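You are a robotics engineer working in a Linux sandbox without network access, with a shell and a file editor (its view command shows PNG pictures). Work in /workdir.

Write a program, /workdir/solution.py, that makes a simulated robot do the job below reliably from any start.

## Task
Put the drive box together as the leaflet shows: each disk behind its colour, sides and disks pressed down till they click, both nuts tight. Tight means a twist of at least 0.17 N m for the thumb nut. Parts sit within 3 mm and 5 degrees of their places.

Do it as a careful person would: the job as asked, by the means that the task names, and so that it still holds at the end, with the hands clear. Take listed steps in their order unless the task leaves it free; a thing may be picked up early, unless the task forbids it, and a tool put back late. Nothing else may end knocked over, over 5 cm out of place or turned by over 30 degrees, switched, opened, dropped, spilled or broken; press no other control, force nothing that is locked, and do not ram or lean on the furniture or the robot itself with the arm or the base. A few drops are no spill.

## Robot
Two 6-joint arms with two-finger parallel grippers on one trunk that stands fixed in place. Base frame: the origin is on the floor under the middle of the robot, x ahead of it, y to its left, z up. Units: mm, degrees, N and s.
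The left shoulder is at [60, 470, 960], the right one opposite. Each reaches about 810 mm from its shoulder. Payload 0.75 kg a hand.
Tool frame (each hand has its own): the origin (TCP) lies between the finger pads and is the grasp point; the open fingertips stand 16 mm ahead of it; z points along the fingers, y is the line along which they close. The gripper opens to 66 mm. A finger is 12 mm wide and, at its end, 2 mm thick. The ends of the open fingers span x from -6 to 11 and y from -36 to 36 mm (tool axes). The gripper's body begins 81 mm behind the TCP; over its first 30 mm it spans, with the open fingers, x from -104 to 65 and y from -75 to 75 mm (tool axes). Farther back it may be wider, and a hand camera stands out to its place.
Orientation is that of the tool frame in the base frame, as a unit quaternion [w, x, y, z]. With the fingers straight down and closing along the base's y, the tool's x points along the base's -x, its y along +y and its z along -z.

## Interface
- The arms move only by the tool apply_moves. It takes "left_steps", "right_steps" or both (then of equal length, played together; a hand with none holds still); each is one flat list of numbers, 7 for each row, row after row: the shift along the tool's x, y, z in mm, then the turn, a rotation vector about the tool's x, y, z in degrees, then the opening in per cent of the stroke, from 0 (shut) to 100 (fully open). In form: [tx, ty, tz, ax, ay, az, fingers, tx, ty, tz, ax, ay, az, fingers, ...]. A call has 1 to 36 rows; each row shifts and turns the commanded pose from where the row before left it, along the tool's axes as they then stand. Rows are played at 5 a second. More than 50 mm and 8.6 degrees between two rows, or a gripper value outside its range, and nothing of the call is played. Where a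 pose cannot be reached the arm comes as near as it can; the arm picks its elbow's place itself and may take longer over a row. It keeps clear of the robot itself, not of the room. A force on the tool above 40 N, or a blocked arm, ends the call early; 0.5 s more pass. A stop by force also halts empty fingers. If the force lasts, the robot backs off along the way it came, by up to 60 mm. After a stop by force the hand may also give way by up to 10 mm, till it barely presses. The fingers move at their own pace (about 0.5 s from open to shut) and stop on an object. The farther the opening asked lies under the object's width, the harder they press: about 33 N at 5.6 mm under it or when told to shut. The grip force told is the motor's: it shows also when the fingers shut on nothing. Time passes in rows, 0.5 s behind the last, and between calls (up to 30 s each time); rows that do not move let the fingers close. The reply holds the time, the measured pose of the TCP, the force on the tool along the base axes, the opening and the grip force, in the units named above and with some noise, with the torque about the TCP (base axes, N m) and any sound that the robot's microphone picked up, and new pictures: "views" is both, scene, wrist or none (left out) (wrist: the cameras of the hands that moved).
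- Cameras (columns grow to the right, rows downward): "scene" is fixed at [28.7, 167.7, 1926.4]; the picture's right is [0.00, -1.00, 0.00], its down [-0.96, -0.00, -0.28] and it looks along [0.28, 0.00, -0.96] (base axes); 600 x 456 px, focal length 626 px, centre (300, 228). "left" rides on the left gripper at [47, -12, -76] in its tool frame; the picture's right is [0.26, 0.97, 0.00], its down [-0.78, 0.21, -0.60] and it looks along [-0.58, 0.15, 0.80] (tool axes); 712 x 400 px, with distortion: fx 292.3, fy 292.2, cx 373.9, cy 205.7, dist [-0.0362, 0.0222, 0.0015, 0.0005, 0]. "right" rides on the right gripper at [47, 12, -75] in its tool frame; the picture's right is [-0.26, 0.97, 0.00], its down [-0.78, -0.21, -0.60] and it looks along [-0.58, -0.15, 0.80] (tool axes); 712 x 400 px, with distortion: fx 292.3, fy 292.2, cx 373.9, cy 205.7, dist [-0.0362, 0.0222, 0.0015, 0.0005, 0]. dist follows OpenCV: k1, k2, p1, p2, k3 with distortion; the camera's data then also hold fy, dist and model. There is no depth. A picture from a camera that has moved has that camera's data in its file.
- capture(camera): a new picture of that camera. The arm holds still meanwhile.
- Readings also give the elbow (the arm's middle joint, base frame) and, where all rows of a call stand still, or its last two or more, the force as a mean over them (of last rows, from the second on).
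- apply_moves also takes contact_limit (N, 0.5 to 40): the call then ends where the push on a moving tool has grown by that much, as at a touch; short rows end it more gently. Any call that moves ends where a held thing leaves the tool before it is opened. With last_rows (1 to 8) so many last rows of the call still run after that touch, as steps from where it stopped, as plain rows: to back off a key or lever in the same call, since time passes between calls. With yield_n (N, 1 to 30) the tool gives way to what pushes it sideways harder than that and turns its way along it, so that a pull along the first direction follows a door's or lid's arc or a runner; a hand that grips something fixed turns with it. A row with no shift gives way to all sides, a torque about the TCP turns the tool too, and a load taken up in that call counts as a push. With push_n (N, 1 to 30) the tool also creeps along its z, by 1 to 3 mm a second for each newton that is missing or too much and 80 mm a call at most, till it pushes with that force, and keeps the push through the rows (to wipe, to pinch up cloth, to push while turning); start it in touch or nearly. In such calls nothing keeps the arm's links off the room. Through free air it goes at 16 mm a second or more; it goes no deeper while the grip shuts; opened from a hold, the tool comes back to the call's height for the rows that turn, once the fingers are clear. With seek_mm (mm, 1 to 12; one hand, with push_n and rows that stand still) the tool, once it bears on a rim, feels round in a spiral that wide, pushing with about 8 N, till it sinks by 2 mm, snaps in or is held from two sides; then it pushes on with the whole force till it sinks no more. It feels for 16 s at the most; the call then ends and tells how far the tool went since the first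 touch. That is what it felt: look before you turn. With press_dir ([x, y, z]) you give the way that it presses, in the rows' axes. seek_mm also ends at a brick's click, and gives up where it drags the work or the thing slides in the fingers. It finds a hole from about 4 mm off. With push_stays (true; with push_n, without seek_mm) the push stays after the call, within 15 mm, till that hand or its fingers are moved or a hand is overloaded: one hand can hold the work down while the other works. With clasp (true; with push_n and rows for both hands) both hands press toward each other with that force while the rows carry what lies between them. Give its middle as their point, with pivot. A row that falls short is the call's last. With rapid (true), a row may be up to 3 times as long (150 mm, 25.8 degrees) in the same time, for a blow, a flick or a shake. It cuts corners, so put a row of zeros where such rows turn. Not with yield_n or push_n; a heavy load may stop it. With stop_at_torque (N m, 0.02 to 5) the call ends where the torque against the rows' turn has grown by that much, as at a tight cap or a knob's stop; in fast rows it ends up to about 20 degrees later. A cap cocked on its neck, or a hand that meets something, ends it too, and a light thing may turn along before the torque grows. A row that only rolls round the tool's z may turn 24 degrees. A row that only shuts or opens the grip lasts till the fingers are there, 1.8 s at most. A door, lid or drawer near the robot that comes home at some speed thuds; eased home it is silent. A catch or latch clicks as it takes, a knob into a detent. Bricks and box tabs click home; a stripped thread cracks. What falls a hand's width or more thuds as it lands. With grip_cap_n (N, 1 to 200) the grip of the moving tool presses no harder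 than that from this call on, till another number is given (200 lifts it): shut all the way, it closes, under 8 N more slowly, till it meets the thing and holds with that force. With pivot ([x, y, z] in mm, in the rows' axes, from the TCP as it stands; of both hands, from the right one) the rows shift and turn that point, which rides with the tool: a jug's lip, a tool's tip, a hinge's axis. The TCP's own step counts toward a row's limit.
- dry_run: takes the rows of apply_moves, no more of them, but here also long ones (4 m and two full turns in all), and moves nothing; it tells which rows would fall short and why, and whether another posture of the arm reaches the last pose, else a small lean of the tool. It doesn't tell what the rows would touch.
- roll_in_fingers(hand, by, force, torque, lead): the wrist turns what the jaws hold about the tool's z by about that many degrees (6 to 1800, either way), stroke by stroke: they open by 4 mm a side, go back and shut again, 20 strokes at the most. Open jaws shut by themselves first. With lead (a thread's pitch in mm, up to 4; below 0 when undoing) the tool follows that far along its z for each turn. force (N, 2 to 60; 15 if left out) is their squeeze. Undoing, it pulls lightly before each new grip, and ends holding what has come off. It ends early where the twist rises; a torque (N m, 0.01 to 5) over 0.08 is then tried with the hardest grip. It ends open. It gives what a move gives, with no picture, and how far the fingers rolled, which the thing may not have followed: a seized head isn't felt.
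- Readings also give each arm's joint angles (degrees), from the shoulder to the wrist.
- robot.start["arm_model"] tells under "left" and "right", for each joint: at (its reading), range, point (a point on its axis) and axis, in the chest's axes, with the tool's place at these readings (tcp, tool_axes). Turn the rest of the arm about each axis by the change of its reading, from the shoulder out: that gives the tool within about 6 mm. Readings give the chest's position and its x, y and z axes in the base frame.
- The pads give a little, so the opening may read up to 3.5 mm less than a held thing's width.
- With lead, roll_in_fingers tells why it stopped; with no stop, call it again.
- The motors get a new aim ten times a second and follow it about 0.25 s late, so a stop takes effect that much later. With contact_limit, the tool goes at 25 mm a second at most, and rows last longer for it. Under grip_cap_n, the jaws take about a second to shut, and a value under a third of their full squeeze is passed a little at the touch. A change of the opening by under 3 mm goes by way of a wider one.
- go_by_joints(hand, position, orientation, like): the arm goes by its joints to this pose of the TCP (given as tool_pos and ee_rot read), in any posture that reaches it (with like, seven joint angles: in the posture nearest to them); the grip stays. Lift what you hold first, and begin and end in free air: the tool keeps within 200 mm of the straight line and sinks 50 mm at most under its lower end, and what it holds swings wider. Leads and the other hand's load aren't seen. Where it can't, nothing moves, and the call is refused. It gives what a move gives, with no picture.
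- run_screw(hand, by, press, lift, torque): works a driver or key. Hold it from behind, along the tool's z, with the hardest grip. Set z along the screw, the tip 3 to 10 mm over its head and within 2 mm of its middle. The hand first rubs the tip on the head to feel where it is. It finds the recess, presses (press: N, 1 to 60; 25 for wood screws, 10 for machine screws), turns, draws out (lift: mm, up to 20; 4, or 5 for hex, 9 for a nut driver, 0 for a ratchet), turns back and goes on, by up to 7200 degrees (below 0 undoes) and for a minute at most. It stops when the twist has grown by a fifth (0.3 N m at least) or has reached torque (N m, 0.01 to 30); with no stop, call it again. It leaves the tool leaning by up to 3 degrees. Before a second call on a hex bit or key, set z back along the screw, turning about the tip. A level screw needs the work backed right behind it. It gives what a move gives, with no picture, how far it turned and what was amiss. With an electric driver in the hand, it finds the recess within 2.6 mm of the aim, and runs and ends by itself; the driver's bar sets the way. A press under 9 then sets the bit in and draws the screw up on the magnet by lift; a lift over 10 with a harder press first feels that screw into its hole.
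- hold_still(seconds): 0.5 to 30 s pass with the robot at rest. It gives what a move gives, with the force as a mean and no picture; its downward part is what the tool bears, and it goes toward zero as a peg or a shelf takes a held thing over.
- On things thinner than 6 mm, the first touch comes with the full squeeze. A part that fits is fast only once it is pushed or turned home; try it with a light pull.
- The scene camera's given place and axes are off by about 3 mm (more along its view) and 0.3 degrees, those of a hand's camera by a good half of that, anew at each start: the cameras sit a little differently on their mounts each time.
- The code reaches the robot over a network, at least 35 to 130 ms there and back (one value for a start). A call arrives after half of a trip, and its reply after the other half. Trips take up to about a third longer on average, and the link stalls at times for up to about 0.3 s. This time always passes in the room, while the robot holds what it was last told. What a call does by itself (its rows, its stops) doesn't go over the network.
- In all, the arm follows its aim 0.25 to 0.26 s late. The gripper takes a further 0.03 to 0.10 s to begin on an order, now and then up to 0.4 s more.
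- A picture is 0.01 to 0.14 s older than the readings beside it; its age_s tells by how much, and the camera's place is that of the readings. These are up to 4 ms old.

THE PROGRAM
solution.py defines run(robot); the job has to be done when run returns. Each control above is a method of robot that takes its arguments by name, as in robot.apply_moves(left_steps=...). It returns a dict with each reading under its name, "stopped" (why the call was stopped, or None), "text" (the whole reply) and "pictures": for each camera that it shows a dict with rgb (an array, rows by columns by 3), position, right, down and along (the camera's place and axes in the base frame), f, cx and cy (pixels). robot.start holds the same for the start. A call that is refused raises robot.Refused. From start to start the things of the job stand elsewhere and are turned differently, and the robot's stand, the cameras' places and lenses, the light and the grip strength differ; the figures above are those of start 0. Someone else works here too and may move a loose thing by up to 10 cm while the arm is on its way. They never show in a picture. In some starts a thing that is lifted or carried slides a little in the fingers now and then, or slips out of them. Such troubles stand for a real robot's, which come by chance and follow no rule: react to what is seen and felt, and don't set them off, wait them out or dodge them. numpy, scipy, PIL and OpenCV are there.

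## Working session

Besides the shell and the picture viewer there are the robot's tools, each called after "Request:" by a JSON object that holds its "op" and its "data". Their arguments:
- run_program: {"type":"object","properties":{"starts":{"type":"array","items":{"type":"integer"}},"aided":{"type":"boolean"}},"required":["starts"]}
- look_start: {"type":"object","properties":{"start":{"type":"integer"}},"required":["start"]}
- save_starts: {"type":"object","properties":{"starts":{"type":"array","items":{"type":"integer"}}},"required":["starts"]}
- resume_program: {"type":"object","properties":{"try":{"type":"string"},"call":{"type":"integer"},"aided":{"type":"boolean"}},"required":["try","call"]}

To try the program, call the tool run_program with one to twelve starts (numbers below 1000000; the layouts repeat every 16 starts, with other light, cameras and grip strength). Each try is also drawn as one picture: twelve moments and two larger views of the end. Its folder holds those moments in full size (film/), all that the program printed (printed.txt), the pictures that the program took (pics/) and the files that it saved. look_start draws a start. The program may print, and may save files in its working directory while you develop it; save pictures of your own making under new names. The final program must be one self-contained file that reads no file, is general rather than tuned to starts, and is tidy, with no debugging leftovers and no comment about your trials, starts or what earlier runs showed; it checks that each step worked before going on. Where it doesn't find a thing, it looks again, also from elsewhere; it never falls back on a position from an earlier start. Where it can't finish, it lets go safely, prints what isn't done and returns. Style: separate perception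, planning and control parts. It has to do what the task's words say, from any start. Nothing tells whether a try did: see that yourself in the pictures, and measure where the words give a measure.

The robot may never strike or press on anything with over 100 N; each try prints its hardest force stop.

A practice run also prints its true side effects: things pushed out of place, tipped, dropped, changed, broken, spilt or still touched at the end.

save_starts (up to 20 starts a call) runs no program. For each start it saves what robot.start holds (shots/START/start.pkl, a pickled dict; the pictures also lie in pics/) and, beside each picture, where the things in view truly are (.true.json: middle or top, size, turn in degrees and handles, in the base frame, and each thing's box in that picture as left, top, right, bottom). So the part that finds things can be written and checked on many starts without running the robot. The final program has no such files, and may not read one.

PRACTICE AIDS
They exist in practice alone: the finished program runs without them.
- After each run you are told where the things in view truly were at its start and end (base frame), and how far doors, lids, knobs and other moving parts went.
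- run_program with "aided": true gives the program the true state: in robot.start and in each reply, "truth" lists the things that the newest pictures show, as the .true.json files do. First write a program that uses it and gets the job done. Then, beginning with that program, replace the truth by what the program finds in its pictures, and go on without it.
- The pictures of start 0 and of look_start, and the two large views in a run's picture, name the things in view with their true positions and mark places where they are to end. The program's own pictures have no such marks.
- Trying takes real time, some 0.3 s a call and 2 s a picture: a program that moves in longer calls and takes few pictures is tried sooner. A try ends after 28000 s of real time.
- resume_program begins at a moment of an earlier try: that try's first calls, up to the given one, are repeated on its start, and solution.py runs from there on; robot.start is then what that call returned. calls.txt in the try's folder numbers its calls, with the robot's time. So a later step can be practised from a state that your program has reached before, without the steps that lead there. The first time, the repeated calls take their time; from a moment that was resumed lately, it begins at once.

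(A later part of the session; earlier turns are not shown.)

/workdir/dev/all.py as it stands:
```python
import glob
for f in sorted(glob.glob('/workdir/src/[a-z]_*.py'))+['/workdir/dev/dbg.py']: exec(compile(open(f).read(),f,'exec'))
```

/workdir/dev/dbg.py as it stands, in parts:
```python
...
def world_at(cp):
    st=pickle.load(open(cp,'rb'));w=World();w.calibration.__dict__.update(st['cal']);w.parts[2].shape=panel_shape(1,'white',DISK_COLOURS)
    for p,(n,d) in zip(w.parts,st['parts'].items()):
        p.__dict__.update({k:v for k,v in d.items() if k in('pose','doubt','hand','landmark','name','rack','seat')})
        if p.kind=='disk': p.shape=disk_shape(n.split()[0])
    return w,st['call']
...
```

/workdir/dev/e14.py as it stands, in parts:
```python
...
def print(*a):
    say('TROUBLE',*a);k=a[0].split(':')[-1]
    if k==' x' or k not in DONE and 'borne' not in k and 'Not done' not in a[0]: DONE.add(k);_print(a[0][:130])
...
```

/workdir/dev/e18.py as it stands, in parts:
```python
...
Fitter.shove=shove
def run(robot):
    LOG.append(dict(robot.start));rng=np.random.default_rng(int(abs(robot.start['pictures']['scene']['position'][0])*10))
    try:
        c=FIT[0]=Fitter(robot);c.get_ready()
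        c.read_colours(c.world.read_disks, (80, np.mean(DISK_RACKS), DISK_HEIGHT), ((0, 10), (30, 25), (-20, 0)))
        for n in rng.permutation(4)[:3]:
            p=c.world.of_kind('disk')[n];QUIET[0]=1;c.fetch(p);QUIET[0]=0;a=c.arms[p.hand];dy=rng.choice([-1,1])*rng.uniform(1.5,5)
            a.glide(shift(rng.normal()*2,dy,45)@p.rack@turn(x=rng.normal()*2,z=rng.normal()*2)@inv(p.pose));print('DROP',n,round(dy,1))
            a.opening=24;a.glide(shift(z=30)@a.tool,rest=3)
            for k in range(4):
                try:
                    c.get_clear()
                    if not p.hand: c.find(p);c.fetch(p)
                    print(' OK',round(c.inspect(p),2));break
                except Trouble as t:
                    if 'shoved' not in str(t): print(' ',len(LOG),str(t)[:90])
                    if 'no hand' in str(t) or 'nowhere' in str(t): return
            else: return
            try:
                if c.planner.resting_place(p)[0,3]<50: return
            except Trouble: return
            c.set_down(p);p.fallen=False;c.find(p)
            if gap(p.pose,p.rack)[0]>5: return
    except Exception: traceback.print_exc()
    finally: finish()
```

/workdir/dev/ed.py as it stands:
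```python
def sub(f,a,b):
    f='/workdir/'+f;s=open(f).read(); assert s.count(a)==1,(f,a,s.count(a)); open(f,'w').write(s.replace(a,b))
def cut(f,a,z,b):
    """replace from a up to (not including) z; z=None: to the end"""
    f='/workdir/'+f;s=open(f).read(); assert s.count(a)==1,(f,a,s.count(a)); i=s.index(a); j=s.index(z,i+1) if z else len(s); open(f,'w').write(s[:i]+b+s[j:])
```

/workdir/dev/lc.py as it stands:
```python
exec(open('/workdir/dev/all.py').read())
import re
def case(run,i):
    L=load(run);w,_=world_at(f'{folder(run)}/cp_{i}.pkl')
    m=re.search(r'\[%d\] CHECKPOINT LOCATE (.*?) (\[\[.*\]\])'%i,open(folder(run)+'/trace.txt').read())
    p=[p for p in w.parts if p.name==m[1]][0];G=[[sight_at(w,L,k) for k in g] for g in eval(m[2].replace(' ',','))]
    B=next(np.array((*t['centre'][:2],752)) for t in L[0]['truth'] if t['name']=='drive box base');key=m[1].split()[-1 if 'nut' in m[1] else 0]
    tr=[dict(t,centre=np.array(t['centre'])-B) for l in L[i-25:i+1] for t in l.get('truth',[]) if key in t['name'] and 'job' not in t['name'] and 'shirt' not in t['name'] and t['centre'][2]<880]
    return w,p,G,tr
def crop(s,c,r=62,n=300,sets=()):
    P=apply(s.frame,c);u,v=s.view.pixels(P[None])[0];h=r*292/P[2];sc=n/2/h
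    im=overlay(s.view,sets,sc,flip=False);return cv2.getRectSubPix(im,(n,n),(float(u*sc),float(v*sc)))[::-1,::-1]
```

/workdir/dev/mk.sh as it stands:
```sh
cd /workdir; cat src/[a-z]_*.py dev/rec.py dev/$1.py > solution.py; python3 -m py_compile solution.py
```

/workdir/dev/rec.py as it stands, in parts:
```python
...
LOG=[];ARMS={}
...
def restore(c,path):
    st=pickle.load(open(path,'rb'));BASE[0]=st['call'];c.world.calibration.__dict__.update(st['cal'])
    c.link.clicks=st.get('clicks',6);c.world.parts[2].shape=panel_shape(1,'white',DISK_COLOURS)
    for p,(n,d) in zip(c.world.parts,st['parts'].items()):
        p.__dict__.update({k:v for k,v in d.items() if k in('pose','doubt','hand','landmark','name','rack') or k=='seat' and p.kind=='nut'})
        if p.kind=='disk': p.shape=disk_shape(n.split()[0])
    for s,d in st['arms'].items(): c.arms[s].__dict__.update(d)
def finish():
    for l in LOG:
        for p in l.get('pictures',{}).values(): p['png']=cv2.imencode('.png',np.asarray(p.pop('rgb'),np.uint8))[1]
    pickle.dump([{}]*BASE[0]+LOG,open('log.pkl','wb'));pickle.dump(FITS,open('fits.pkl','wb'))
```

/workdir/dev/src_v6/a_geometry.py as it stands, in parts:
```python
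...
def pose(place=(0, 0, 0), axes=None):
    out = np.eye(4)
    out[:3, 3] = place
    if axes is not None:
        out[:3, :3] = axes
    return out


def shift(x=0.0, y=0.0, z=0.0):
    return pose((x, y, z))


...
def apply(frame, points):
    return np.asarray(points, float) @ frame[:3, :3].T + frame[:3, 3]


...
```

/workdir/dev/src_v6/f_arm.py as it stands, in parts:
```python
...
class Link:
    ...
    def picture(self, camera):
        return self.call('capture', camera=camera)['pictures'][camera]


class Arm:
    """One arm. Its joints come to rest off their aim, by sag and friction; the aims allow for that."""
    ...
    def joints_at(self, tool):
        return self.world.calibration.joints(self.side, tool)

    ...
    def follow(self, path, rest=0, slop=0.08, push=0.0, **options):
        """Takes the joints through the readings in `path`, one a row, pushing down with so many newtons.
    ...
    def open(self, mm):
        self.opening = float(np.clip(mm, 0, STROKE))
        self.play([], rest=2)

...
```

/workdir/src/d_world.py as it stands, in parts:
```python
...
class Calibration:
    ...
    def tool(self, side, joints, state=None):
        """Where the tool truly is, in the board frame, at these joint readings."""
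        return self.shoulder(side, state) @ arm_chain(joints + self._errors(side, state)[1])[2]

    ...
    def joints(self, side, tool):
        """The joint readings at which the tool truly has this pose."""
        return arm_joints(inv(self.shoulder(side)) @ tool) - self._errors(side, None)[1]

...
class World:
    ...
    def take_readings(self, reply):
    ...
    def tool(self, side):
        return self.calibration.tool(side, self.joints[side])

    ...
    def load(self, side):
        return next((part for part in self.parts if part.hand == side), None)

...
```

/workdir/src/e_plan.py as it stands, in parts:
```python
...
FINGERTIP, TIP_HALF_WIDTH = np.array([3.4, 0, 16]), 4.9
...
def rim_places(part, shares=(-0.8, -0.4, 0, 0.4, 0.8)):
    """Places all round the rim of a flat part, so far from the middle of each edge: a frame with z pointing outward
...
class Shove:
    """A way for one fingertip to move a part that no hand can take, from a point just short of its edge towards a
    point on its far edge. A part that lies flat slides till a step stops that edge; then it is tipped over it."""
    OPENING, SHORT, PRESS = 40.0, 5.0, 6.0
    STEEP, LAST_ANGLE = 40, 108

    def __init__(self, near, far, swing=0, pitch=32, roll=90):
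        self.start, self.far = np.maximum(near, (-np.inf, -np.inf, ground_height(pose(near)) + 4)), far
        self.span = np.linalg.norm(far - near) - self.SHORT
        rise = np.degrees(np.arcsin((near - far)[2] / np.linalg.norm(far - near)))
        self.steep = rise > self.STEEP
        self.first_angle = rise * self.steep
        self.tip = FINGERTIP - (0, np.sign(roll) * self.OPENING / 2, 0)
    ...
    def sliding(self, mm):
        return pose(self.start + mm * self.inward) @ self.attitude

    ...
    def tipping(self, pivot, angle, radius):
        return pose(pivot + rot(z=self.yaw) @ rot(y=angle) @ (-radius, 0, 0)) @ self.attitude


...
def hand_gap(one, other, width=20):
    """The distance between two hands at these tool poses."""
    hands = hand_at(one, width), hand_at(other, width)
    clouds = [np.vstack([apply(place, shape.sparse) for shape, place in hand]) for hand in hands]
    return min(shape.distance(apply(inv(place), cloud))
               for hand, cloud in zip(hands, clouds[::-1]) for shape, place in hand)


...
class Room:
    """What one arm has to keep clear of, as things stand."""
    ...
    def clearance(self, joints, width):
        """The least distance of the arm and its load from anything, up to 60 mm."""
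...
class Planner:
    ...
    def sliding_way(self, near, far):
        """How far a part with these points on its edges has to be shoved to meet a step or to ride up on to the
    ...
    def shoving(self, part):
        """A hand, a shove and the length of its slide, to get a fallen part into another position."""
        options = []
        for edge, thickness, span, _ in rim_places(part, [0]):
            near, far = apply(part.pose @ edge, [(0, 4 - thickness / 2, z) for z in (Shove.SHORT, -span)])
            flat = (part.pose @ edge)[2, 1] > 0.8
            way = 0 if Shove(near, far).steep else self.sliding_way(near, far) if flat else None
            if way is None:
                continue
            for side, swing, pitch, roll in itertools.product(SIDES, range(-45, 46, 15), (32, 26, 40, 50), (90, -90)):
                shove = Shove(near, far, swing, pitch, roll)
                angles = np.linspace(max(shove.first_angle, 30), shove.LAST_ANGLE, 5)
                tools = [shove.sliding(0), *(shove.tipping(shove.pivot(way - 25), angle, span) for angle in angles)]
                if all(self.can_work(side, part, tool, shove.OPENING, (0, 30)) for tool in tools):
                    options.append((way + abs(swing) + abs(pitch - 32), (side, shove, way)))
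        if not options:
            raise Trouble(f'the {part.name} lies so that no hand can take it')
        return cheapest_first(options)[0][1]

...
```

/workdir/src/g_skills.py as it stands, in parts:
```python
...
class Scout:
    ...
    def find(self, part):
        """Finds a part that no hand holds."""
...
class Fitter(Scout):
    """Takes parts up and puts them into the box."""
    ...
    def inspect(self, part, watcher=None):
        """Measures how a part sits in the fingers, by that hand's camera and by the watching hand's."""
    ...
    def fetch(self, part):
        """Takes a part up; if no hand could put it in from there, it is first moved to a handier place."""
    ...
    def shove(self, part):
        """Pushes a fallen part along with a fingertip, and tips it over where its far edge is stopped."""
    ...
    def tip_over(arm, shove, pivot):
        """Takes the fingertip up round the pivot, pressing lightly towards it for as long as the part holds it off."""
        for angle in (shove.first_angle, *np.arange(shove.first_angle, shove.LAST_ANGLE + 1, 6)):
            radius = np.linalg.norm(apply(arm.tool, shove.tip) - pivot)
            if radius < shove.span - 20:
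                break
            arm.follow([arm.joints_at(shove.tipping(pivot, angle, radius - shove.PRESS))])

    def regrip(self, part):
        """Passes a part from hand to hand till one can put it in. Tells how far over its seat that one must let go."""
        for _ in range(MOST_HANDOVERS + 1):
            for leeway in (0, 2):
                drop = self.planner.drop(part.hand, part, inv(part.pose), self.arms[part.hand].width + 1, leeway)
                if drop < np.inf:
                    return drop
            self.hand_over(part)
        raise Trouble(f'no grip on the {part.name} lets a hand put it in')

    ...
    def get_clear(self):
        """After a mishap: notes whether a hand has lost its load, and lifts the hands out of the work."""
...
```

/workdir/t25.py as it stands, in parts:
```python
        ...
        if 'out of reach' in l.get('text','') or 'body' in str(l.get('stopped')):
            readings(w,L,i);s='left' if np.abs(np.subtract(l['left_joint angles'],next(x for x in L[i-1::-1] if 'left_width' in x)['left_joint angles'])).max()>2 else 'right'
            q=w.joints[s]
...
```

```bash
cd /workdir; awk -F'[][]' '$2>=146 && $2<=166' runs/037_start604/trace.txt | grep -v "see \|measure" | cut -c1-110; echo; awk -F'[][]' '($2>=132 && $2<=141) || ($2>=182&&$2<=191) || ($2>=235 && $2<=253)' runs/037_start601/trace.txt | grep -v "see " | cut -c1-130; python3 - <<'E'
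exec(open('/workdir/dev/lc.py').read())
rows=[]
for run,i in (('037_start604',146),('037_start601',132),('037_start601',182)):
    w,p,G,tr=case(run,i)
    rows.append(np.hstack([crop(g[0],tr[-1]['centre'],100,300) for g in (G+G)[:3]]))
cv2.imwrite('/workdir/pics/a.png',np.vstack(rows))
E
```

```text
[146]  mv l tip [82.1 -58.1 52.9] w 40.0 F [-5 3 2] Mz -0.14 tw -0.06 g 0.0
[148]  mv l tip [82.6 -58.2 21.8] w 40.0 F [0 0 3] Mz -0.15 tw -0.05 g 0.0
[149]  mv l tip [83.2 -63.6 21.9] w 40.0 F [-6 3 2] Mz 0.0 tw 0.06 g 1.0
[150]  mv l tip [83.5 -64.1 21.1] w 40.2 F [-7 5 3] Mz -0.03 tw 0.04 g 0.8
[151]  mv l tip [83.8 -64.0 19.9] w 40.2 F [-7 5 3] Mz -0.07 tw 0.06 g 0.5
[152]  mv l tip [84.3 -63.9 19.3] w 40.5 F [-7 5 3] Mz -0.07 tw -0.0 g 0.2
[153]  mv l tip [86.3 -64.1 28.8] w 40.5 F [2 1 -7] Mz 0.12 tw 0.03 g 0.7
[154]  mv l tip [82.4 -71.3 38.8] w 40.0 F [0 -1 -5] Mz 0.16 tw 0.07 g 0.0
[155]  mv l tip [82.3 -80.2 46.7] w 40.0 F [1 -1 -5] Mz 0.11 tw 0.01 g 0.0
[156]  mv l tip [82.4 -90.0 53.6] w 40.0 F [0 0 -4] Mz 0.15 tw 0.03 g 0.1
[157]  mv l tip [82.0 -99.4 57.5] w 40.0 F [-8 4 2] Mz 0.12 tw 0.05 g 0.0
[158]  mv l tip [81.9 -81.6 88.2] w 40.0 F [7 -5 -4] Mz 0.14 tw 0.04 g 0.1
[159]  mv l tip [80.9 -81.2 88.2] w 43.9 F [9 -4 -3] Mz 0.0 tw 0.01 g 0.0
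[160]  mv l tip [79.2 -79.9 136.9] w 43.9 F [1 -1 -4] Mz 0.15 tw 0.04 g 0.0
[161]  mv r tip [-67.3 -188.2 146.8] w 66.0 F [1 1 -1] Mz -0.03 tw -0.02 g 0.2
[162]  mv r tip [-69.5 -189.4 196.1] w 66.0 F [0 1 -6] Mz 0.07 tw 0.05 g 0.1
[163]  mv r tip [-110.7 -690.0 262.3] w 66.0 F [6 0 1] Mz -0.01 tw 0.0 g 0.1
[165]  mv l tip [28.6 -129.1 182.3] w 66.0 F [7 -5 -1] Mz 0.02 tw 0.05 g 0.0

[132]  mv l tip [53.1 -28.5 160.5] w 66.0 F [-7 4 0] Mz -0.03 tw -0.05 g 0.1
[133]  mv l tip [64.4 -18.8 53.5] w 66.0 F [-4 2 3] Mz -0.09 tw -0.12 g 0.1
[135] measure yellow disk l 135 0.96 215 step [-0.4 -0.5 0.3 -0.1 0.1 0.3] off [84.5 -194.7 -2.4 -86.8 2.7 23.9] ([0.5 0.2 -0.1] 8
[136]  mv l tip [71.9 -27.7 36.8] w 22.4 F [-6 3 3] Mz -0.1 tw -0.09 g 0.0
[137]  mv l tip [81.0 -41.1 12.9] w 22.4 F [-7 6 3] Mz 0.02 tw 0.08 g 0.1
[138]  mv l tip [84.5 -40.5 14.6] w 0.0 F [-3 2 3] Mz -0.11 tw -0.09 g 20.2
[139]  mv l tip [85.0 -40.9 15.1] w 33.0 F [2 -2 1] Mz -0.13 tw -0.08 g 0.0
[140]  mv l tip [84.9 -39.8 14.6] w 37.1 F [-3 1 1] Mz 0.12 tw 0.1 g 0.0
[141]  mv l tip [85.2 -39.0 62.8] w 37.1 F [1 -1 -5] Mz 0.1 tw 0.06 g 0.0
[182]  mv l tip [41.9 -87.3 107.5] w 66.0 F [-7 4 2] Mz -0.15 tw -0.09 g 0.1
[183]  mv l tip [44.2 -88.9 69.2] w 66.0 F [1 -1 3] Mz -0.16 tw -0.09 g 0.1
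[185] measure yellow disk l 185 0.89 188 step [-0.2 0.1 0.2 0.3 0.1 -0.1] off [94.4 -205.2 4.3 -92.8 4.5 30.2] ([-0.2 -0.6 0.3] 92
[186]  mv l tip [47.6 -100.1 48.8] w 27.9 F [-8 4 2] Mz 0.15 tw 0.09 g 0.1
[187]  mv l tip [55.1 -115.6 26.1] w 27.9 F [-7 4 3] Mz -0.08 tw 0.04 g 0.0
[188]  mv l tip [55.8 -117.8 27.1] w 27.9 F [1 0 -1] Mz -0.14 tw -0.05 g 0.0
[189]  mv l tip [56.0 -116.7 26.9] w 0.0 F [0 0 -2] Mz 0.13 tw 0.09 g 22.2
[190]  mv l tip [57.1 -117.9 28.1] w 36.0 F [4 -1 0] Mz -0.14 tw -0.09 g 0.1
[191]  mv l tip [57.9 -117.9 28.7] w 39.4 F [6 -4 -1] Mz -0.06 tw 0.03 g 0.1
[235]  mv l tip [92.4 -65.5 166.0] w 40.1 F [-8 3 1] Mz -0.16 tw -0.15 g 0.2
[236]  mv l tip [103.5 -47.3 48.5] w 40.1 F [-1 1 2] Mz -0.07 tw 0.05 g 0.1
[238]  mv l tip [102.2 -46.7 17.0] w 40.1 F [-5 3 4] Mz -0.19 tw -0.14 g 0.0
[239]  mv l tip [102.8 -47.0 17.3] w 40.1 F [4 -1 -2] Mz -0.17 tw -0.1 g 0.0
[240]  mv l tip [105.5 -51.0 16.1] w 40.1 F [-7 3 4] Mz 0.14 tw 0.08 g 0.8
[241]  mv l tip [105.6 -55.4 16.4] w 40.1 F [-7 5 3] Mz 0.09 tw 0.05 g 0.3
[242]  mv l tip [107.2 -55.5 15.8] w 40.5 F [-6 4 3] Mz -0.04 tw -0.04 g 0.4
[243]  mv l tip [107.4 -55.5 20.9] w 40.1 F [6 -1 -6] Mz 0.12 tw 0.05 g 0.5
[244]  mv l tip [107.3 -55.6 21.4] w 40.1 F [3 -1 -5] Mz 0.1 tw 0.05 g 0.6
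[245]  mv l tip [103.0 -62.3 30.6] w 40.1 F [4 -1 -5] Mz 0.16 tw 0.07 g 0.1
[246]  mv l tip [103.7 -70.2 38.1] w 40.1 F [1 -1 -5] Mz 0.13 tw 0.07 g 0.1
[247]  mv l tip [104.4 -78.2 45.2] w 40.1 F [0 0 -5] Mz 0.09 tw 0.03 g 0.1
[248]  mv l tip [104.8 -87.4 52.5] w 40.1 F [-5 1 -1] Mz 0.15 tw 0.09 g 0.1
[249]  mv l tip [92.2 -69.5 78.1] w 40.1 F [9 -6 -4] Mz 0.01 tw -0.1 g 0.0
[250]  mv l tip [90.7 -69.5 78.2] w 43.9 F [6 -4 -5] Mz 0.15 tw 0.11 g 0.0
[251]  mv l tip [90.1 -67.8 126.4] w 43.9 F [3 -2 -5] Mz 0.03 tw 0.08 g 0.0
[252]  mv r tip [-74.2 -182.6 137.7] w 66.0 F [0 -1 0] Mz 0.01 tw 0.04 g 0.2
[253]  mv r tip [-75.0 -182.7 189.5] w 66.0 F [0 0 -6] Mz 0.0 tw -0.0 g 0.0Traceback (most recent call last):
  File "<stdin>", line 4, in <module>
  File "<string>", line 4, in case
  File "/workdir/dev/dbg.py", line 40, in world_at
    st=pickle.load(open(cp,'rb'));w=World();w.calibration.__dict__.update(st['cal']);w.parts[2].shape=panel_shape(1,'white',DISK_COLOURS)
                   ~~~~^^^^^^^^^
FileNotFoundError: [Errno 2] No such file or directory: '/workdir/runs/037_start604/cp_146.pkl'
```

View /workdir/pics/a.png

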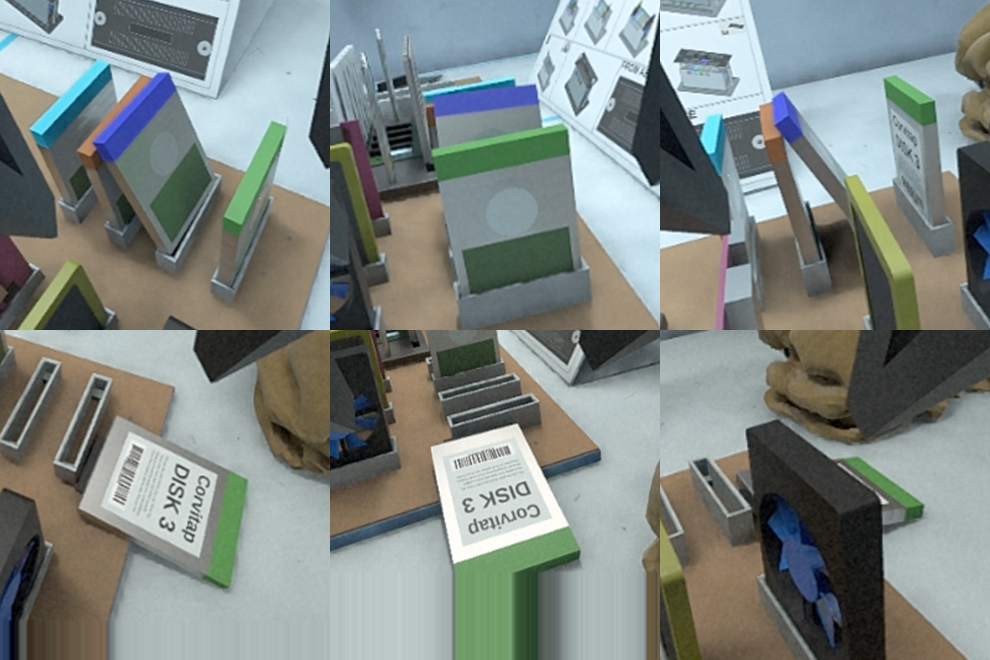

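```bash
cd /workdir; ls runs/037_start604/cp_* runs/037_start601/cp_*; cat dev/e17.py | tail -22; sed -n 84,88p runs/037_start604/calls.txt | cut -c1-100
```

```text
runs/037_start601/cp_131.pkl
runs/037_start601/cp_181.pkl
runs/037_start601/cp_234.pkl
runs/037_start601/cp_292.pkl
runs/037_start604/cp_145.pkl
runs/037_start604/cp_200.pkl
runs/037_start604/cp_255.pkl
runs/037_start604/cp_85.pkl
    LOG.append(dict(robot.start));rng=np.random.default_rng(int(abs(robot.start['pictures']['scene']['position'][0])*10))
    try:
        c=FIT[0]=Fitter(robot);c.get_ready()
        p=[p for p in c.world.parts if p.name=='fan'][0];c.fetch(p);a=c.arms[p.hand]
        a.glide(shift(rng.normal()*8,-rng.uniform(3,9),20)@p.rack@turn(x=12,z=rng.normal()*12)@inv(p.pose))
        a.opening=60;a.glide(a.tool@shift(z=-40),rest=3)
        for k in range(3):
            try:
                c.get_clear();c.find(p);c.fetch(p);a=c.arms[p.hand];T=p.pose;s=c.inspect(p)
                print('held',a.width,round(s,2),to_step(inv(T)@p.pose).round());print('OK',round(c.inspect(p),2));break
            except Trouble as t:
                print(len(LOG),t)
                if 'no hand' in str(t): break
    except Exception: traceback.print_exc()
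    finally: finish()
_fol=Arm.follow
def fol(a,path,*x,**k):
    _fol(a,path,*x,**k)
    if len(path)==1 and a.opening==40 and not x:
        F=a.link.reply[a.side+'_contact_force'];a.link.picture(a.side)
        say('ARC',apply(a.tool,FINGERTIP).round(),np.round(F),[(t['centre'],t['tilt']) for t in a.link.reply['truth'] if 'fan' in t['name']])
Arm.follow=fol
84 143.7 s apply_moves
85 143.8 s capture
86 178.4 s apply_moves
87 179.2 s go_by_joints
88 181.4 s apply_moves
```

```bash
cd /workdir; python3 - <<'E'
s=open('dev/e18.py').read()
s=s[:s.index('def run(')]+'''
_fol=Arm.follow
def fol(a,path,*x,**k):
    _fol(a,path,*x,**k)
    if len(path)==1 and a.opening==40 and not x:
        F=a.link.reply[a.side+'_contact_force'];a.link.picture(a.side)
        print('ARC',apply(a.tool,FINGERTIP).round(),a.width,np.round(F),[(t['centre'],t['tilt']) for t in a.link.reply['truth'] if 'yellow' in t['name']])
Arm.follow=fol
def run(robot):
    LOG.append(dict(robot.start))
    try:
        c=FIT[0]=Fitter(robot);restore(c,'/workdir/runs/037_start604/cp_85.pkl');QUIET[0]=0
        p=[p for p in c.world.parts if p.name=='yellow disk'][0];p.last_seen=p.rack
        for press in (6,11,16):
            Shove.PRESS=press
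            try:
                c.get_clear();c.find(p);c.fetch(p);print('OK',round(c.inspect(p),2));break
            except Trouble as t:
                print(len(LOG),t)
    except Exception: traceback.print_exc()
    finally: finish()
'''
open('dev/e19.py','w').write(s)
E
sh dev/mk.sh e19
```

```text
(no output)
```

Request:
{"op": "resume_program", "data": {"try": "037_start604", "call": 85, "aided": true}}

```text
start 604: the program ran to its end; ended at 491 s after 184 calls; force stops 0; side effects: none; picture: runs/038_start604/film.png
truly, at the start (base frame, mm): backplane board middle [300.0, 225.0, 764.0], turned -90.0 degrees; fan cassette middle [380.0, -61.0, 802.0], turned -90.0 degrees; dust filter middle [380.0, -1.0, 802.0], turned -90.0 degrees; controller card middle [380.0, 53.0, 802.0], turned -90.0 degrees; drive box lid middle [440.0, 558.0, 762.0], turned 16.0 degrees; front side panel middle [415.0, 427.0, 807.0], turned 0.0 degrees; rear side panel middle [415.0, 378.0, 807.0], turned 0.0 degrees; red disk drive middle [500.0, -19.0, 805.0], turned -90.0 degrees; yellow disk drive middle [500.0, 65.0, 805.0], turned -90.0 degrees; green disk drive middle [500.0, -61.0, 805.0], turned -90.0 degrees; blue disk drive middle [500.0, 23.0, 805.0], turned -90.0 degrees; thumb nut middle [290.0, 50.0, 760.0], turned -90.0 degrees; thumb nut middle [290.0, -20.0, 760.0], turned -90.0 degrees; drive box base middle [420.0, 225.0, 821.0], turned -90.0 degrees; blue job board middle [405.0, 225.0, 762.0], turned -90.0 degrees; blue staff t-shirt middle [627.0, -266.0, 784.0], its own corners (two of the hem, then the upper outer ends) [[533.0, -273.0, 743.0], [637.0, -247.0, 742.0], [546.0, -394.0, 752.0], [558.0, -206.0, 741.0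]], the middle of its top edge [737.0, -297.0, 745.0], 12% lying open
truly, at the end (base frame, mm): backplane board middle [300.0, 225.0, 764.0], turned -90.0 degrees; fan cassette middle [380.0, -61.0, 802.0], turned -90.0 degrees; dust filter middle [380.0, -1.0, 802.0], turned -90.0 degrees; controller card middle [380.0, 52.0, 802.0], turned -90.0 degrees; drive box lid middle [440.0, 558.0, 762.0], turned 16.0 degrees; front side panel middle [415.0, 427.0, 807.0], turned 0.0 degrees; rear side panel middle [415.0, 377.0, 807.0], turned 0.0 degrees; red disk drive middle [500.0, -19.0, 805.0], turned -90.0 degrees; yellow disk drive middle [504.0, 126.0, 764.0], turned 0.0 degrees; green disk drive middle [500.0, -61.0, 805.0], turned -90.0 degrees; blue disk drive middle [500.0, 23.0, 805.0], turned -90.0 degrees; thumb nut middle [290.0, 50.0, 760.0], turned -90.0 degrees; thumb nut middle [290.0, -20.0, 760.0], turned -90.0 degrees; drive box base middle [420.0, 225.0, 821.0], turned -90.0 degrees; blue job board middle [405.0, 225.0, 762.0], turned -90.0 degrees; drive box leaflet middle [706.0, 223.0, 873.0], turned -89.0 degrees
 shove 43 [81, -89, 12] 90
ARC [ 84. -64.  21.] 40.5 [-7.  5.  3.] [([502.0, 125.0, 764.0], 90)]
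ARC [ 84. -64.  21.] 40.7 [-1.  2. -0.] [([503.0, 125.0, 764.0], 90)]
ARC [ 86. -65.  30.] 40.7 [ 8. -1. -5.] [([503.0, 125.0, 767.0], 87)]
ARC [ 81. -72.  41.] 40.0 [-0. -2. -5.] [([503.0, 125.0, 764.0], 90)]
ARC [ 80. -82.  48.] 40.0 [ 0. -0. -5.] [([503.0, 125.0, 764.0], 90)]
ARC [ 81. -91.  54.] 40.0 [-4.  2. -1.] [([503.0, 125.0, 764.0], 90)]
ARC [ 80. -99.  58.] 40.0 [-7.  4.  1.] [([503.0, 125.0, 764.0], 90)]
65 the yellow disk could not be taken as it lay, and had to be shoved
 shove 107 [83, -97, 12] 90
ARC [ 87. -64.  19.] 40.7 [-8.  7.  4.] [([503.0, 125.0, 764.0], 90)]
ARC [ 88. -64.  18.] 40.7 [-2.  5. -1.] [([503.0, 125.0, 764.0], 90)]
ARC [ 88. -64.  28.] 40.9 [ 2.  2. -6.] [([503.0, 125.0, 766.0], 87)]
ARC [ 81. -77.  39.] 40.0 [ 0. -1. -5.] [([503.0, 126.0, 764.0], 90)]
ARC [ 82. -91.  45.] 40.0 [-7.  3.  0.] [([503.0, 126.0, 764.0], 90)]
124 the yellow disk could not be taken as it lay, and had to be shoved
 shove 166 [83, -96, 12] 90
ARC [ 89. -64.  18.] 41.2 [-7.  8.  2.] [([503.0, 125.0, 764.0], 90)]
ARC [ 91. -64.  18.] 41.2 [-1.  6. -3.] [([504.0, 126.0, 764.0], 90)]
ARC [ 91. -65.  25.] 41.4 [ 4.  4. -6.] [([504.0, 125.0, 767.0], 86)]
ARC [ 92. -65.  34.] 40.9 [ 1.  5. -6.] [([504.0, 125.0, 769.0], 84)]
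ARC [ 80. -84.  46.] 40.0 [-0. -1. -4.] [([504.0, 126.0, 764.0], 90)]
ARC [  81. -102.   50.] 40.0 [-8.  3.  2.] [([504.0, 126.0, 764.0], 90)]
185 the yellow disk could not be taken as it lay, and had to be shoved
```

```bash
cd /workdir; python3 - <<'E'
exec(open('/workdir/dev/ed.py').read())
f='src/g_skills.py'
cut(f,"        for angle in (shove.first_angle,","    def regrip(",'''        angles = np.r_[shove.first_angle, shove.first_angle:shove.LAST_ANGLE + 1:6]
        for stretch in np.array_split(angles, len(angles) // 6 + 1):
            radius = min(np.linalg.norm(apply(arm.tool, shove.tip) - pivot), shove.span + 2)
            if radius < shove.span - 12:
                break
            arm.follow([arm.joints_at(shove.tipping(pivot, angle, radius - shove.PRESS)) for angle in stretch])

''')
f='src/e_plan.py'
sub(f,"OPENING, SHORT, PRESS = 40.0, 5.0, 6.0","OPENING, SHORT, PRESS = 40.0, 5.0, 8.0")
sub(f,"        return pose(self.start + mm * self.inward) @ self.attitude","        return shift(z=-min(mm, 2)) @ pose(self.start + mm * self.inward) @ self.attitude")
sub(f,"""        for edge, thickness, span, _ in rim_places(part, [0]):
            near, far = apply(part.pose @ edge, [(0, 4 - thickness / 2, z) for z in (Shove.SHORT, -span)])
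""","""        for (edge, thickness, span, _), level in itertools.product(rim_places(part, [0]), (-2, 4)):
            near, far = apply(part.pose @ edge, [(0, level - thickness / 2, z) for z in (Shove.SHORT, -span)])
""")
sub(f,"            way = 0 if Shove(near, far).steep else self.sliding_way(near, far) if flat else None\n",
"            way = 0 if Shove(near, far).steep and level > 0 else self.sliding_way(near, far) if flat else None\n")
sub(f,"options.append((way + abs(swing) + abs(pitch - 32), (side, shove, way)))","options.append((way + abs(swing) + abs(pitch - 32) + 3 * level, (side, shove, way)))")
f='dev/e19.py'
sub(f,"if len(path)==1 and a.opening==40 and not x:","if a.opening==40 and not x:")
sub(f,"(6,11,16)","(8,8,14)")
E
sh dev/mk.sh e19
```

```text
(no output)
```

Request:
{"op": "resume_program", "data": {"try": "037_start604", "call": 85, "aided": true}}

```text
start 604: the program ran to its end; ended at 486 s after 160 calls; force stops 0; side effects: none; picture: runs/039_start604/film.png
truly, at the start (base frame, mm): backplane board middle [300.0, 225.0, 764.0], turned -90.0 degrees; fan cassette middle [380.0, -61.0, 802.0], turned -90.0 degrees; dust filter middle [380.0, -1.0, 802.0], turned -90.0 degrees; controller card middle [380.0, 53.0, 802.0], turned -90.0 degrees; drive box lid middle [440.0, 558.0, 762.0], turned 16.0 degrees; front side panel middle [415.0, 427.0, 807.0], turned 0.0 degrees; rear side panel middle [415.0, 378.0, 807.0], turned 0.0 degrees; red disk drive middle [500.0, -19.0, 805.0], turned -90.0 degrees; yellow disk drive middle [500.0, 65.0, 805.0], turned -90.0 degrees; green disk drive middle [500.0, -61.0, 805.0], turned -90.0 degrees; blue disk drive middle [500.0, 23.0, 805.0], turned -90.0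 degrees; thumb nut middle [290.0, 50.0, 760.0], turned -90.0 degrees; thumb nut middle [290.0, -20.0, 760.0], turned -90.0 degrees; drive box base middle [420.0, 225.0, 821.0], turned -90.0 degrees; blue job board middle [405.0, 225.0, 762.0], turned -90.0 degrees; blue staff t-shirt middle [627.0, -266.0, 784.0], its own corners (two of the hem, then the upper outer ends) [[533.0, -273.0, 743.0], [637.0, -247.0, 742.0], [546.0, -394.0, 752.0], [558.0, -206.0, 741.0]], the middle of its top edge [737.0, -297.0, 745.0], 12% lying open
truly, at the end (base frame, mm): backplane board middle [300.0, 225.0, 764.0], turned -90.0 degrees; fan cassette middle [380.0, -61.0, 802.0], turned -90.0 degrees; dust filter middle [380.0, -1.0, 802.0], turned -90.0 degrees; controller card middle [380.0, 52.0, 802.0], turned -90.0 degrees; drive box lid middle [440.0, 558.0, 762.0], turned 16.0 degrees; front side panel middle [415.0, 427.0, 807.0], turned 0.0 degrees; rear side panel middle [415.0, 377.0, 807.0], turned 0.0 degrees; red disk drive middle [500.0, -19.0, 805.0], turned -90.0 degrees; yellow disk drive middle [508.0, 128.0, 757.0], turned -67.0 degrees; green disk drive middle [500.0, -61.0, 805.0], turned -90.0 degrees; blue disk drive middle [500.0, 23.0, 805.0], turned -90.0 degrees; thumb nut middle [290.0, 50.0, 760.0], turned -90.0 degrees; thumb nut middle [290.0, -20.0, 760.0], turned -90.0 degrees; drive box base middle [420.0, 225.0, 821.0], turned -90.0 degrees; blue job board middle [405.0, 225.0, 762.0], turned -90.0 degrees; drive box leaflet middle [706.0, 223.0, 873.0], turned -89.0 degrees
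 shove 43 [81, -89, 12] 90
ARC [ 80. -76.  47.] 40.2 [ 2. -0. -4.] [([502.0, 121.0, 776.0], 64)]
ARC [  79. -107.   83.] 40.0 [ 1. -1. -4.] [([501.0, 105.0, 795.0], 37)]
57 the yellow disk could not be taken as it lay, and had to be shoved
 shove 99 [83, -94, 12] 89
ARC [ 81. -75.  47.] 40.0 [ 1. -0. -5.] [([505.0, 121.0, 776.0], 64)]
ARC [  82. -106.   82.] 40.0 [ 0. -1. -4.] [([505.0, 105.0, 794.0], 37)]
110 the yellow disk could not be taken as it lay, and had to be shoved
 shove 152 [86, -94, 12] 89
ARC [ 84. -82.  46.] 40.0 [ 2. -1. -5.] [([507.0, 120.0, 778.0], 62)]
161 the yellow disk could not be taken as it lay, and had to be shoved
```

```bash
cd /workdir; python3 - <<'E'
exec(open('/workdir/dev/ed.py').read())
f='src/g_skills.py'
sub(f,"""            radius = min(np.linalg.norm(apply(arm.tool, shove.tip) - pivot), shove.span + 2)
            if radius < shove.span - 12:
                break
""","""            radius = np.clip(np.linalg.norm(apply(arm.tool, shove.tip) - pivot), shove.span - 5, shove.span + 2)
""")
sub(f,"Takes the fingertip up round the pivot, pressing lightly towards it for as long as the part holds it off.","Takes the fingertip up round the pivot in a few sweeps, pressing lightly towards it.")
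E
sh dev/mk.sh e19
```

```text
(no output)
```

Request:
{"op": "resume_program", "data": {"try": "037_start604", "call": 85, "aided": true}}

```text
start 604: the program ran to its end; ended at 429 s after 145 calls; force stops 0; side effects: none; picture: runs/040_start604/film.png
truly, at the start (base frame, mm): backplane board middle [300.0, 225.0, 764.0], turned -90.0 degrees; fan cassette middle [380.0, -61.0, 802.0], turned -90.0 degrees; dust filter middle [380.0, -1.0, 802.0], turned -90.0 degrees; controller card middle [380.0, 53.0, 802.0], turned -90.0 degrees; drive box lid middle [440.0, 558.0, 762.0], turned 16.0 degrees; front side panel middle [415.0, 427.0, 807.0], turned 0.0 degrees; rear side panel middle [415.0, 378.0, 807.0], turned 0.0 degrees; red disk drive middle [500.0, -19.0, 805.0], turned -90.0 degrees; yellow disk drive middle [500.0, 65.0, 805.0], turned -90.0 degrees; green disk drive middle [500.0, -61.0, 805.0], turned -90.0 degrees; blue disk drive middle [500.0, 23.0, 805.0], turned -90.0 degrees; thumb nut middle [290.0, 50.0, 760.0], turned -90.0 degrees; thumb nut middle [290.0, -20.0, 760.0], turned -90.0 degrees; drive box base middle [420.0, 225.0, 821.0], turned -90.0 degrees; blue job board middle [405.0, 225.0, 762.0], turned -90.0 degrees; blue staff t-shirt middle [627.0, -266.0, 784.0], its own corners (two of the hem, then the upper outer ends) [[533.0, -273.0, 743.0], [637.0, -247.0, 742.0], [546.0, -394.0, 752.0], [558.0, -206.0, 741.0]], the middle of its top edge [737.0, -297.0, 745.0], 12% lying open
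truly, at the end (base frame, mm): backplane board middle [300.0, 225.0, 764.0], turned -90.0 degrees; fan cassette middle [380.0, -61.0, 802.0], turned -90.0 degrees; dust filter middle [380.0, -1.0, 802.0], turned -90.0 degrees; controller card middle [380.0, 53.0, 802.0], turned -90.0 degrees; drive box lid middle [440.0, 558.0, 762.0], turned 16.0 degrees; front side panel middle [415.0, 427.0, 807.0], turned 0.0 degrees; rear side panel middle [415.0, 378.0, 807.0], turned 0.0 degrees; red disk drive middle [500.0, -19.0, 805.0], turned -90.0 degrees; yellow disk drive middle [501.0, 71.0, 782.0], turned -90.0 degrees; green disk drive middle [500.0, -61.0, 805.0], turned -90.0 degrees; blue disk drive middle [500.0, 20.0, 805.0], turned -90.0 degrees; thumb nut middle [290.0, 50.0, 760.0], turned -90.0 degrees; thumb nut middle [290.0, -20.0, 760.0], turned -90.0 degrees; drive box base middle [420.0, 225.0, 821.0], turned -90.0 degrees; blue job board middle [405.0, 225.0, 762.0], turned -90.0 degrees; blue staff t-shirt middle [627.0, -266.0, 784.0], its own corners (two of the hem, then the upper outer ends) [[533.0, -273.0, 743.0], [637.0, -247.0, 742.0], [546.0, -394.0, 752.0], [558.0, -206.0, 741.0]], the middle of its top edge [737.0, -297.0, 745.0], 12% lying open
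 shove 43 [81, -89, 12] 90
ARC [ 81. -76.  47.] 40.0 [-0. -1. -6.] [([501.0, 120.0, 777.0], 64)]
ARC [  79. -107.   84.] 40.0 [ 1. -1. -5.] [([501.0, 105.0, 795.0], 37)]
ARC [  78. -148.  105.] 40.0 [-9.  5.  1.] [([501.0, 83.0, 804.0], 8)]
ARC [  76. -194.  102.] 40.0 [-10.   7.   0.] [([501.0, 71.0, 782.0], 57)]
62 the yellow disk could not be taken as it lay, and had to be shoved
 shove 104 [81, -156, 31] 57
104 the yellow disk lies so that no hand can take it
 shove 146 [81, -156, 31] 56
146 the yellow disk lies so that no hand can take it
```

```bash
cd /workdir; python3 - <<'E'
exec(open('/workdir/dev/ed.py').read())
f='src/g_skills.py'
sub(f,"""        angles = np.r_[shove.first_angle, shove.first_angle:shove.LAST_ANGLE + 1:6]
        for stretch in np.array_split(angles, len(angles) // 6 + 1):
""","""        rows = int((shove.LAST_ANGLE - shove.first_angle) / 6) + 2
        for stretch in np.array_split(np.linspace(shove.first_angle, shove.LAST_ANGLE, rows), rows // 6 + 1):
""")
f='src/e_plan.py'
sub(f,"STEEP, LAST_ANGLE = 40, 108","STEEP, LAST_ANGLE = 40, 93")
E
sh dev/mk.sh e19
```

```text
(no output)
```

Request:
{"op": "resume_program", "data": {"try": "037_start604", "call": 85, "aided": true}}

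```text
start 604: the program ran to its end; ended at 368 s after 104 calls; force stops 0; side effects: none; picture: runs/041_start604/film.png
truly, at the start (base frame, mm): backplane board middle [300.0, 225.0, 764.0], turned -90.0 degrees; fan cassette middle [380.0, -61.0, 802.0], turned -90.0 degrees; dust filter middle [380.0, -1.0, 802.0], turned -90.0 degrees; controller card middle [380.0, 53.0, 802.0], turned -90.0 degrees; drive box lid middle [440.0, 558.0, 762.0], turned 16.0 degrees; front side panel middle [415.0, 427.0, 807.0], turned 0.0 degrees; rear side panel middle [415.0, 378.0, 807.0], turned 0.0 degrees; red disk drive middle [500.0, -19.0, 805.0], turned -90.0 degrees; yellow disk drive middle [500.0, 65.0, 805.0], turned -90.0 degrees; green disk drive middle [500.0, -61.0, 805.0], turned -90.0 degrees; blue disk drive middle [500.0, 23.0, 805.0], turned -90.0 degrees; thumb nut middle [290.0, 50.0, 760.0], turned -90.0 degrees; thumb nut middle [290.0, -20.0, 760.0], turned -90.0 degrees; drive box base middle [420.0, 225.0, 821.0], turned -90.0 degrees; blue job board middle [405.0, 225.0, 762.0], turned -90.0 degrees; blue staff t-shirt middle [627.0, -266.0, 784.0], its own corners (two of the hem, then the upper outer ends) [[533.0, -273.0, 743.0], [637.0, -247.0, 742.0], [546.0, -394.0, 752.0], [558.0, -206.0, 741.0]], the middle of its top edge [737.0, -297.0, 745.0], 12% lying open
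truly, at the end (base frame, mm): backplane board middle [300.0, 225.0, 764.0], turned -90.0 degrees; fan cassette middle [380.0, -61.0, 802.0], turned -90.0 degrees; dust filter middle [380.0, -1.0, 802.0], turned -90.0 degrees; controller card middle [380.0, 53.0, 802.0], turned -90.0 degrees; drive box lid middle [440.0, 558.0, 762.0], turned 16.0 degrees; front side panel middle [415.0, 427.0, 807.0], turned 0.0 degrees; rear side panel middle [415.0, 378.0, 807.0], turned 0.0 degrees; red disk drive middle [500.0, -19.0, 805.0], turned -90.0 degrees; yellow disk drive middle [501.0, 73.0, 804.0], turned -90.0 degrees; green disk drive middle [500.0, -61.0, 805.0], turned -90.0 degrees; blue disk drive middle [500.0, 23.0, 805.0], turned -90.0 degrees; thumb nut middle [290.0, 50.0, 760.0], turned -90.0 degrees; thumb nut middle [290.0, -20.0, 760.0], turned -90.0 degrees; drive box base middle [420.0, 225.0, 821.0], turned -90.0 degrees; blue job board middle [405.0, 225.0, 762.0], turned -90.0 degrees; drive box leaflet middle [706.0, 223.0, 873.0], turned -89.0 degrees
 shove 43 [81, -88, 12] 90
ARC [ 79. -84.  64.] 40.0 [ 1. -1. -6.] [([501.0, 116.0, 784.0], 54)]
ARC [  79. -126.   99.] 40.0 [-8.  5.  1.] [([501.0, 94.0, 801.0], 22)]
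ARC [  78. -170.  108.] 40.0 [-7.  6.  0.] [([501.0, 73.0, 804.0], 8)]
58 the yellow disk could not be taken as it lay, and had to be shoved
 take 100 l Grip 15 [81, -155, 55] 4
103 the left arm was stopped: out of reach
105 the left arm was stopped: out of reach
```

```bash
cd /workdir; tail -14 runs/041_start604/trace.txt | cut -c1-150; python3 - <<'E'
exec(open('/workdir/dev/all.py').read())
L=load('041_start604')
for l in L[-9:]:
    print(l['call'],l.get('left_joint angles'),l.get('left_tool_pos'),l.get('aim'),l['text'][:330].replace('\n',' | ') if 'reach' in l['text'] else '')
E
grep -c REACH runs/03[5-7]*/trace.txt runs/024*/trace.txt | grep -v ":0"
```

```text
[182] see right 0.77 [0.0 -0.3 0.2]
[183]  mv r tip [-67.0 -187.7 141.0] w 66.0 F [5 10 -1] Mz -0.04 tw -0.02 g 0.1
[184] see right 0.8 [-0.1 -0.1 -0.0]
[184] CHECKPOINT LOCATE yellow disk [[157 159 161] [164 166 168] [171 173 175] [180 182 184]] 329.0 [420.04 227.17 751.96   0.16]
[184] LOCATED [(0.82 [81.0 -155.0 55.0] 4) (-0.45 [124.0 50.0 -56.0] 164) (-0.7 [7.0 -76.0 -2.0] 52)]
[184] TAKE
[185]  mv l tip [69.8 -162.6 137.3] w 66.0 F [-3 3 2] Mz 0.05 tw 0.0 g 0.0
[186] see left 0.62 [0.2 0.4 0.1]
[186] measure yellow disk l 186 0.82 163 step [-0.4 6.7 -0.3 3.5 0.1 -0.3] off [81.0 -198.4 -17.6 8.0 -0.2 -0.0] ([0.2 -0.2 0.3] 9)
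[187] REACH
[187]  mv l tip [70.4 -162.2 135.6] w 23.5 F [-9 12 -1] Mz -0.05 tw -0.0 g 0.0
[188]  mv l tip [70.5 -162.2 135.1] w 27.4 F [-9 10 -1] Mz -0.07 tw -0.01 g 0.1
[189] REACH
[189]  mv l tip [70.7 -162.5 136.9] w 27.4 F [-9 10 -1] Mz -0.05 tw 0.01 g 0.0
apply_moves [-13.7, -19.0, 0.0, 115.6, 0.1, 83.6, -14.0] [308.8, 530.4, 1028.7] [57.85 31.94 74.73 -6.75 38.38  4.43] 
capture None None None 
apply_moves [-13.7, -19.0, 0.0, 115.6, 0.1, 83.6, -14.0] [308.6, 530.4, 1028.7] [ 62.53  27.03  85.32 -12.4   31.98  13.18] 
capture None None None 
apply_moves [48.9, 49.2, 0.0, 43.3, -15.4, 80.2, 48.0] [488.4, 59.1, 906.6] [-48.9   48.7   42.3   15.58  80.43 -48.09] 
capture None None None 
apply_moves [48.9, 49.5, 0.0, 43.1, -15.6, 80.2, 48.1] [489.1, 59.1, 905.0] None time_s: 365.8 | left_tool_pos: [489.1, 59.1, 905.0] | left_ee_rot: [0.143, 0.02, 0.989, 0.043] | left_contact_force: [-8.8, 11.5, -0.9] | left_moment: [-0.13, -0.14, -0.05] | left_width: 23.5 | left_grip_force: 0.0 | left_joint angles: [48.9, 49.5, 0.0, 43.1, -15.6, 80.2, 48.1] | left_elbow: [236.0, 269.1, 1110.0] | left hand out of reach, approa
apply_moves [48.9, 49.7, 0.0, 42.7, -15.6, 80.5, 48.1] [489.3, 59.0, 904.5] [-48.88  48.03  42.74  15.81  80.13 -48.26] 
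apply_moves [48.9, 49.8, 0.0, 42.3, -15.6, 80.8, 48.1] [489.5, 58.8, 906.3] None time_s: 367.8 | left_tool_pos: [489.5, 58.8, 906.3] | left_ee_rot: [0.142, 0.019, 0.989, 0.043] | left_contact_force: [-8.7, 9.6, -0.6] | left_moment: [-0.2, -0.07, -0.05] | left_width: 27.4 | left_grip_force: 0.0 | left_joint angles: [48.9, 49.8, 0.0, 42.3, -15.6, 80.8, 48.1] | left_elbow: [235.9, 269.1, 1108.0] | left hand out of reach, approac
```

```bash
cd /workdir; python3 - <<'E'
exec(open('/workdir/dev/all.py').read())
L=load('041_start604')
for l in L[-3:]:
    t=l['text'];print(t[t.find('left hand'):][:500] if 'left hand' in t else '')
w,_=world_at('runs/041_start604/cp_184.pkl')
for l in L[180:]: w.take_readings(l)
print(hand_gap(w.tool('left'),w.tool('right'),66),Room(w,'left').clearance(w.joints['left'],66),w.tool('right')[:3,3],w.tool('left')[:3,3],w.joints)
E
```

```text
left hand out of reach, approached as far as the arm can: row 1 (row 1: the arm would meet the other arm; short by 9.0 mm and 2.0 degrees)
right_tool_pos: [347.1, 35.1, 909.3]
right_ee_rot: [0.28, -0.461, 0.834, 0.114]
right_contact_force: [1.3, 2.4, -1.2]
right_moment: [-0.02, 0.01, 0.03]
right_width: 66.0
right_grip_force: 0.0
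right_joint angles: [62.7, 28.3, 0.0, 86.1, -12.8, 31.8, 13.6]
right_elbow: [148.9, -297.1, 1195.9]
left joints allow a turn about the tool's z of: [80.0, -120.0]
chest 

left hand out of reach, approached as far as the arm can: row 1 (row 1: the arm would meet the other arm; short by 4.0 mm and 1.0 degrees)
right_tool_pos: [347.1, 35.2, 909.5]
right_ee_rot: [0.28, -0.461, 0.834, 0.114]
right_contact_force: [0.8, 2.1, 0.1]
right_moment: [-0.05, 0.07, 0.03]
right_width: 66.0
right_grip_force: 0.0
right_joint angles: [62.7, 28.2, 0.0, 86.1, -12.8, 31.8, 13.6]
right_elbow: [148.9, -297.1, 1195.9]
left joints allow a turn about the tool's z of: [0.0, -120.0]
chest po
29.65756075976823 19.871230890224737 [ -71.51 -193.09  161.1 ] [  69.91 -164.17  153.31] {'left': array([-48.86,  49.73,  42.42,  15.59,  80.72, -48.15]), 'right': array([ 62.68,  28.26,  86.  , -12.75,  31.78,  13.58])}
```

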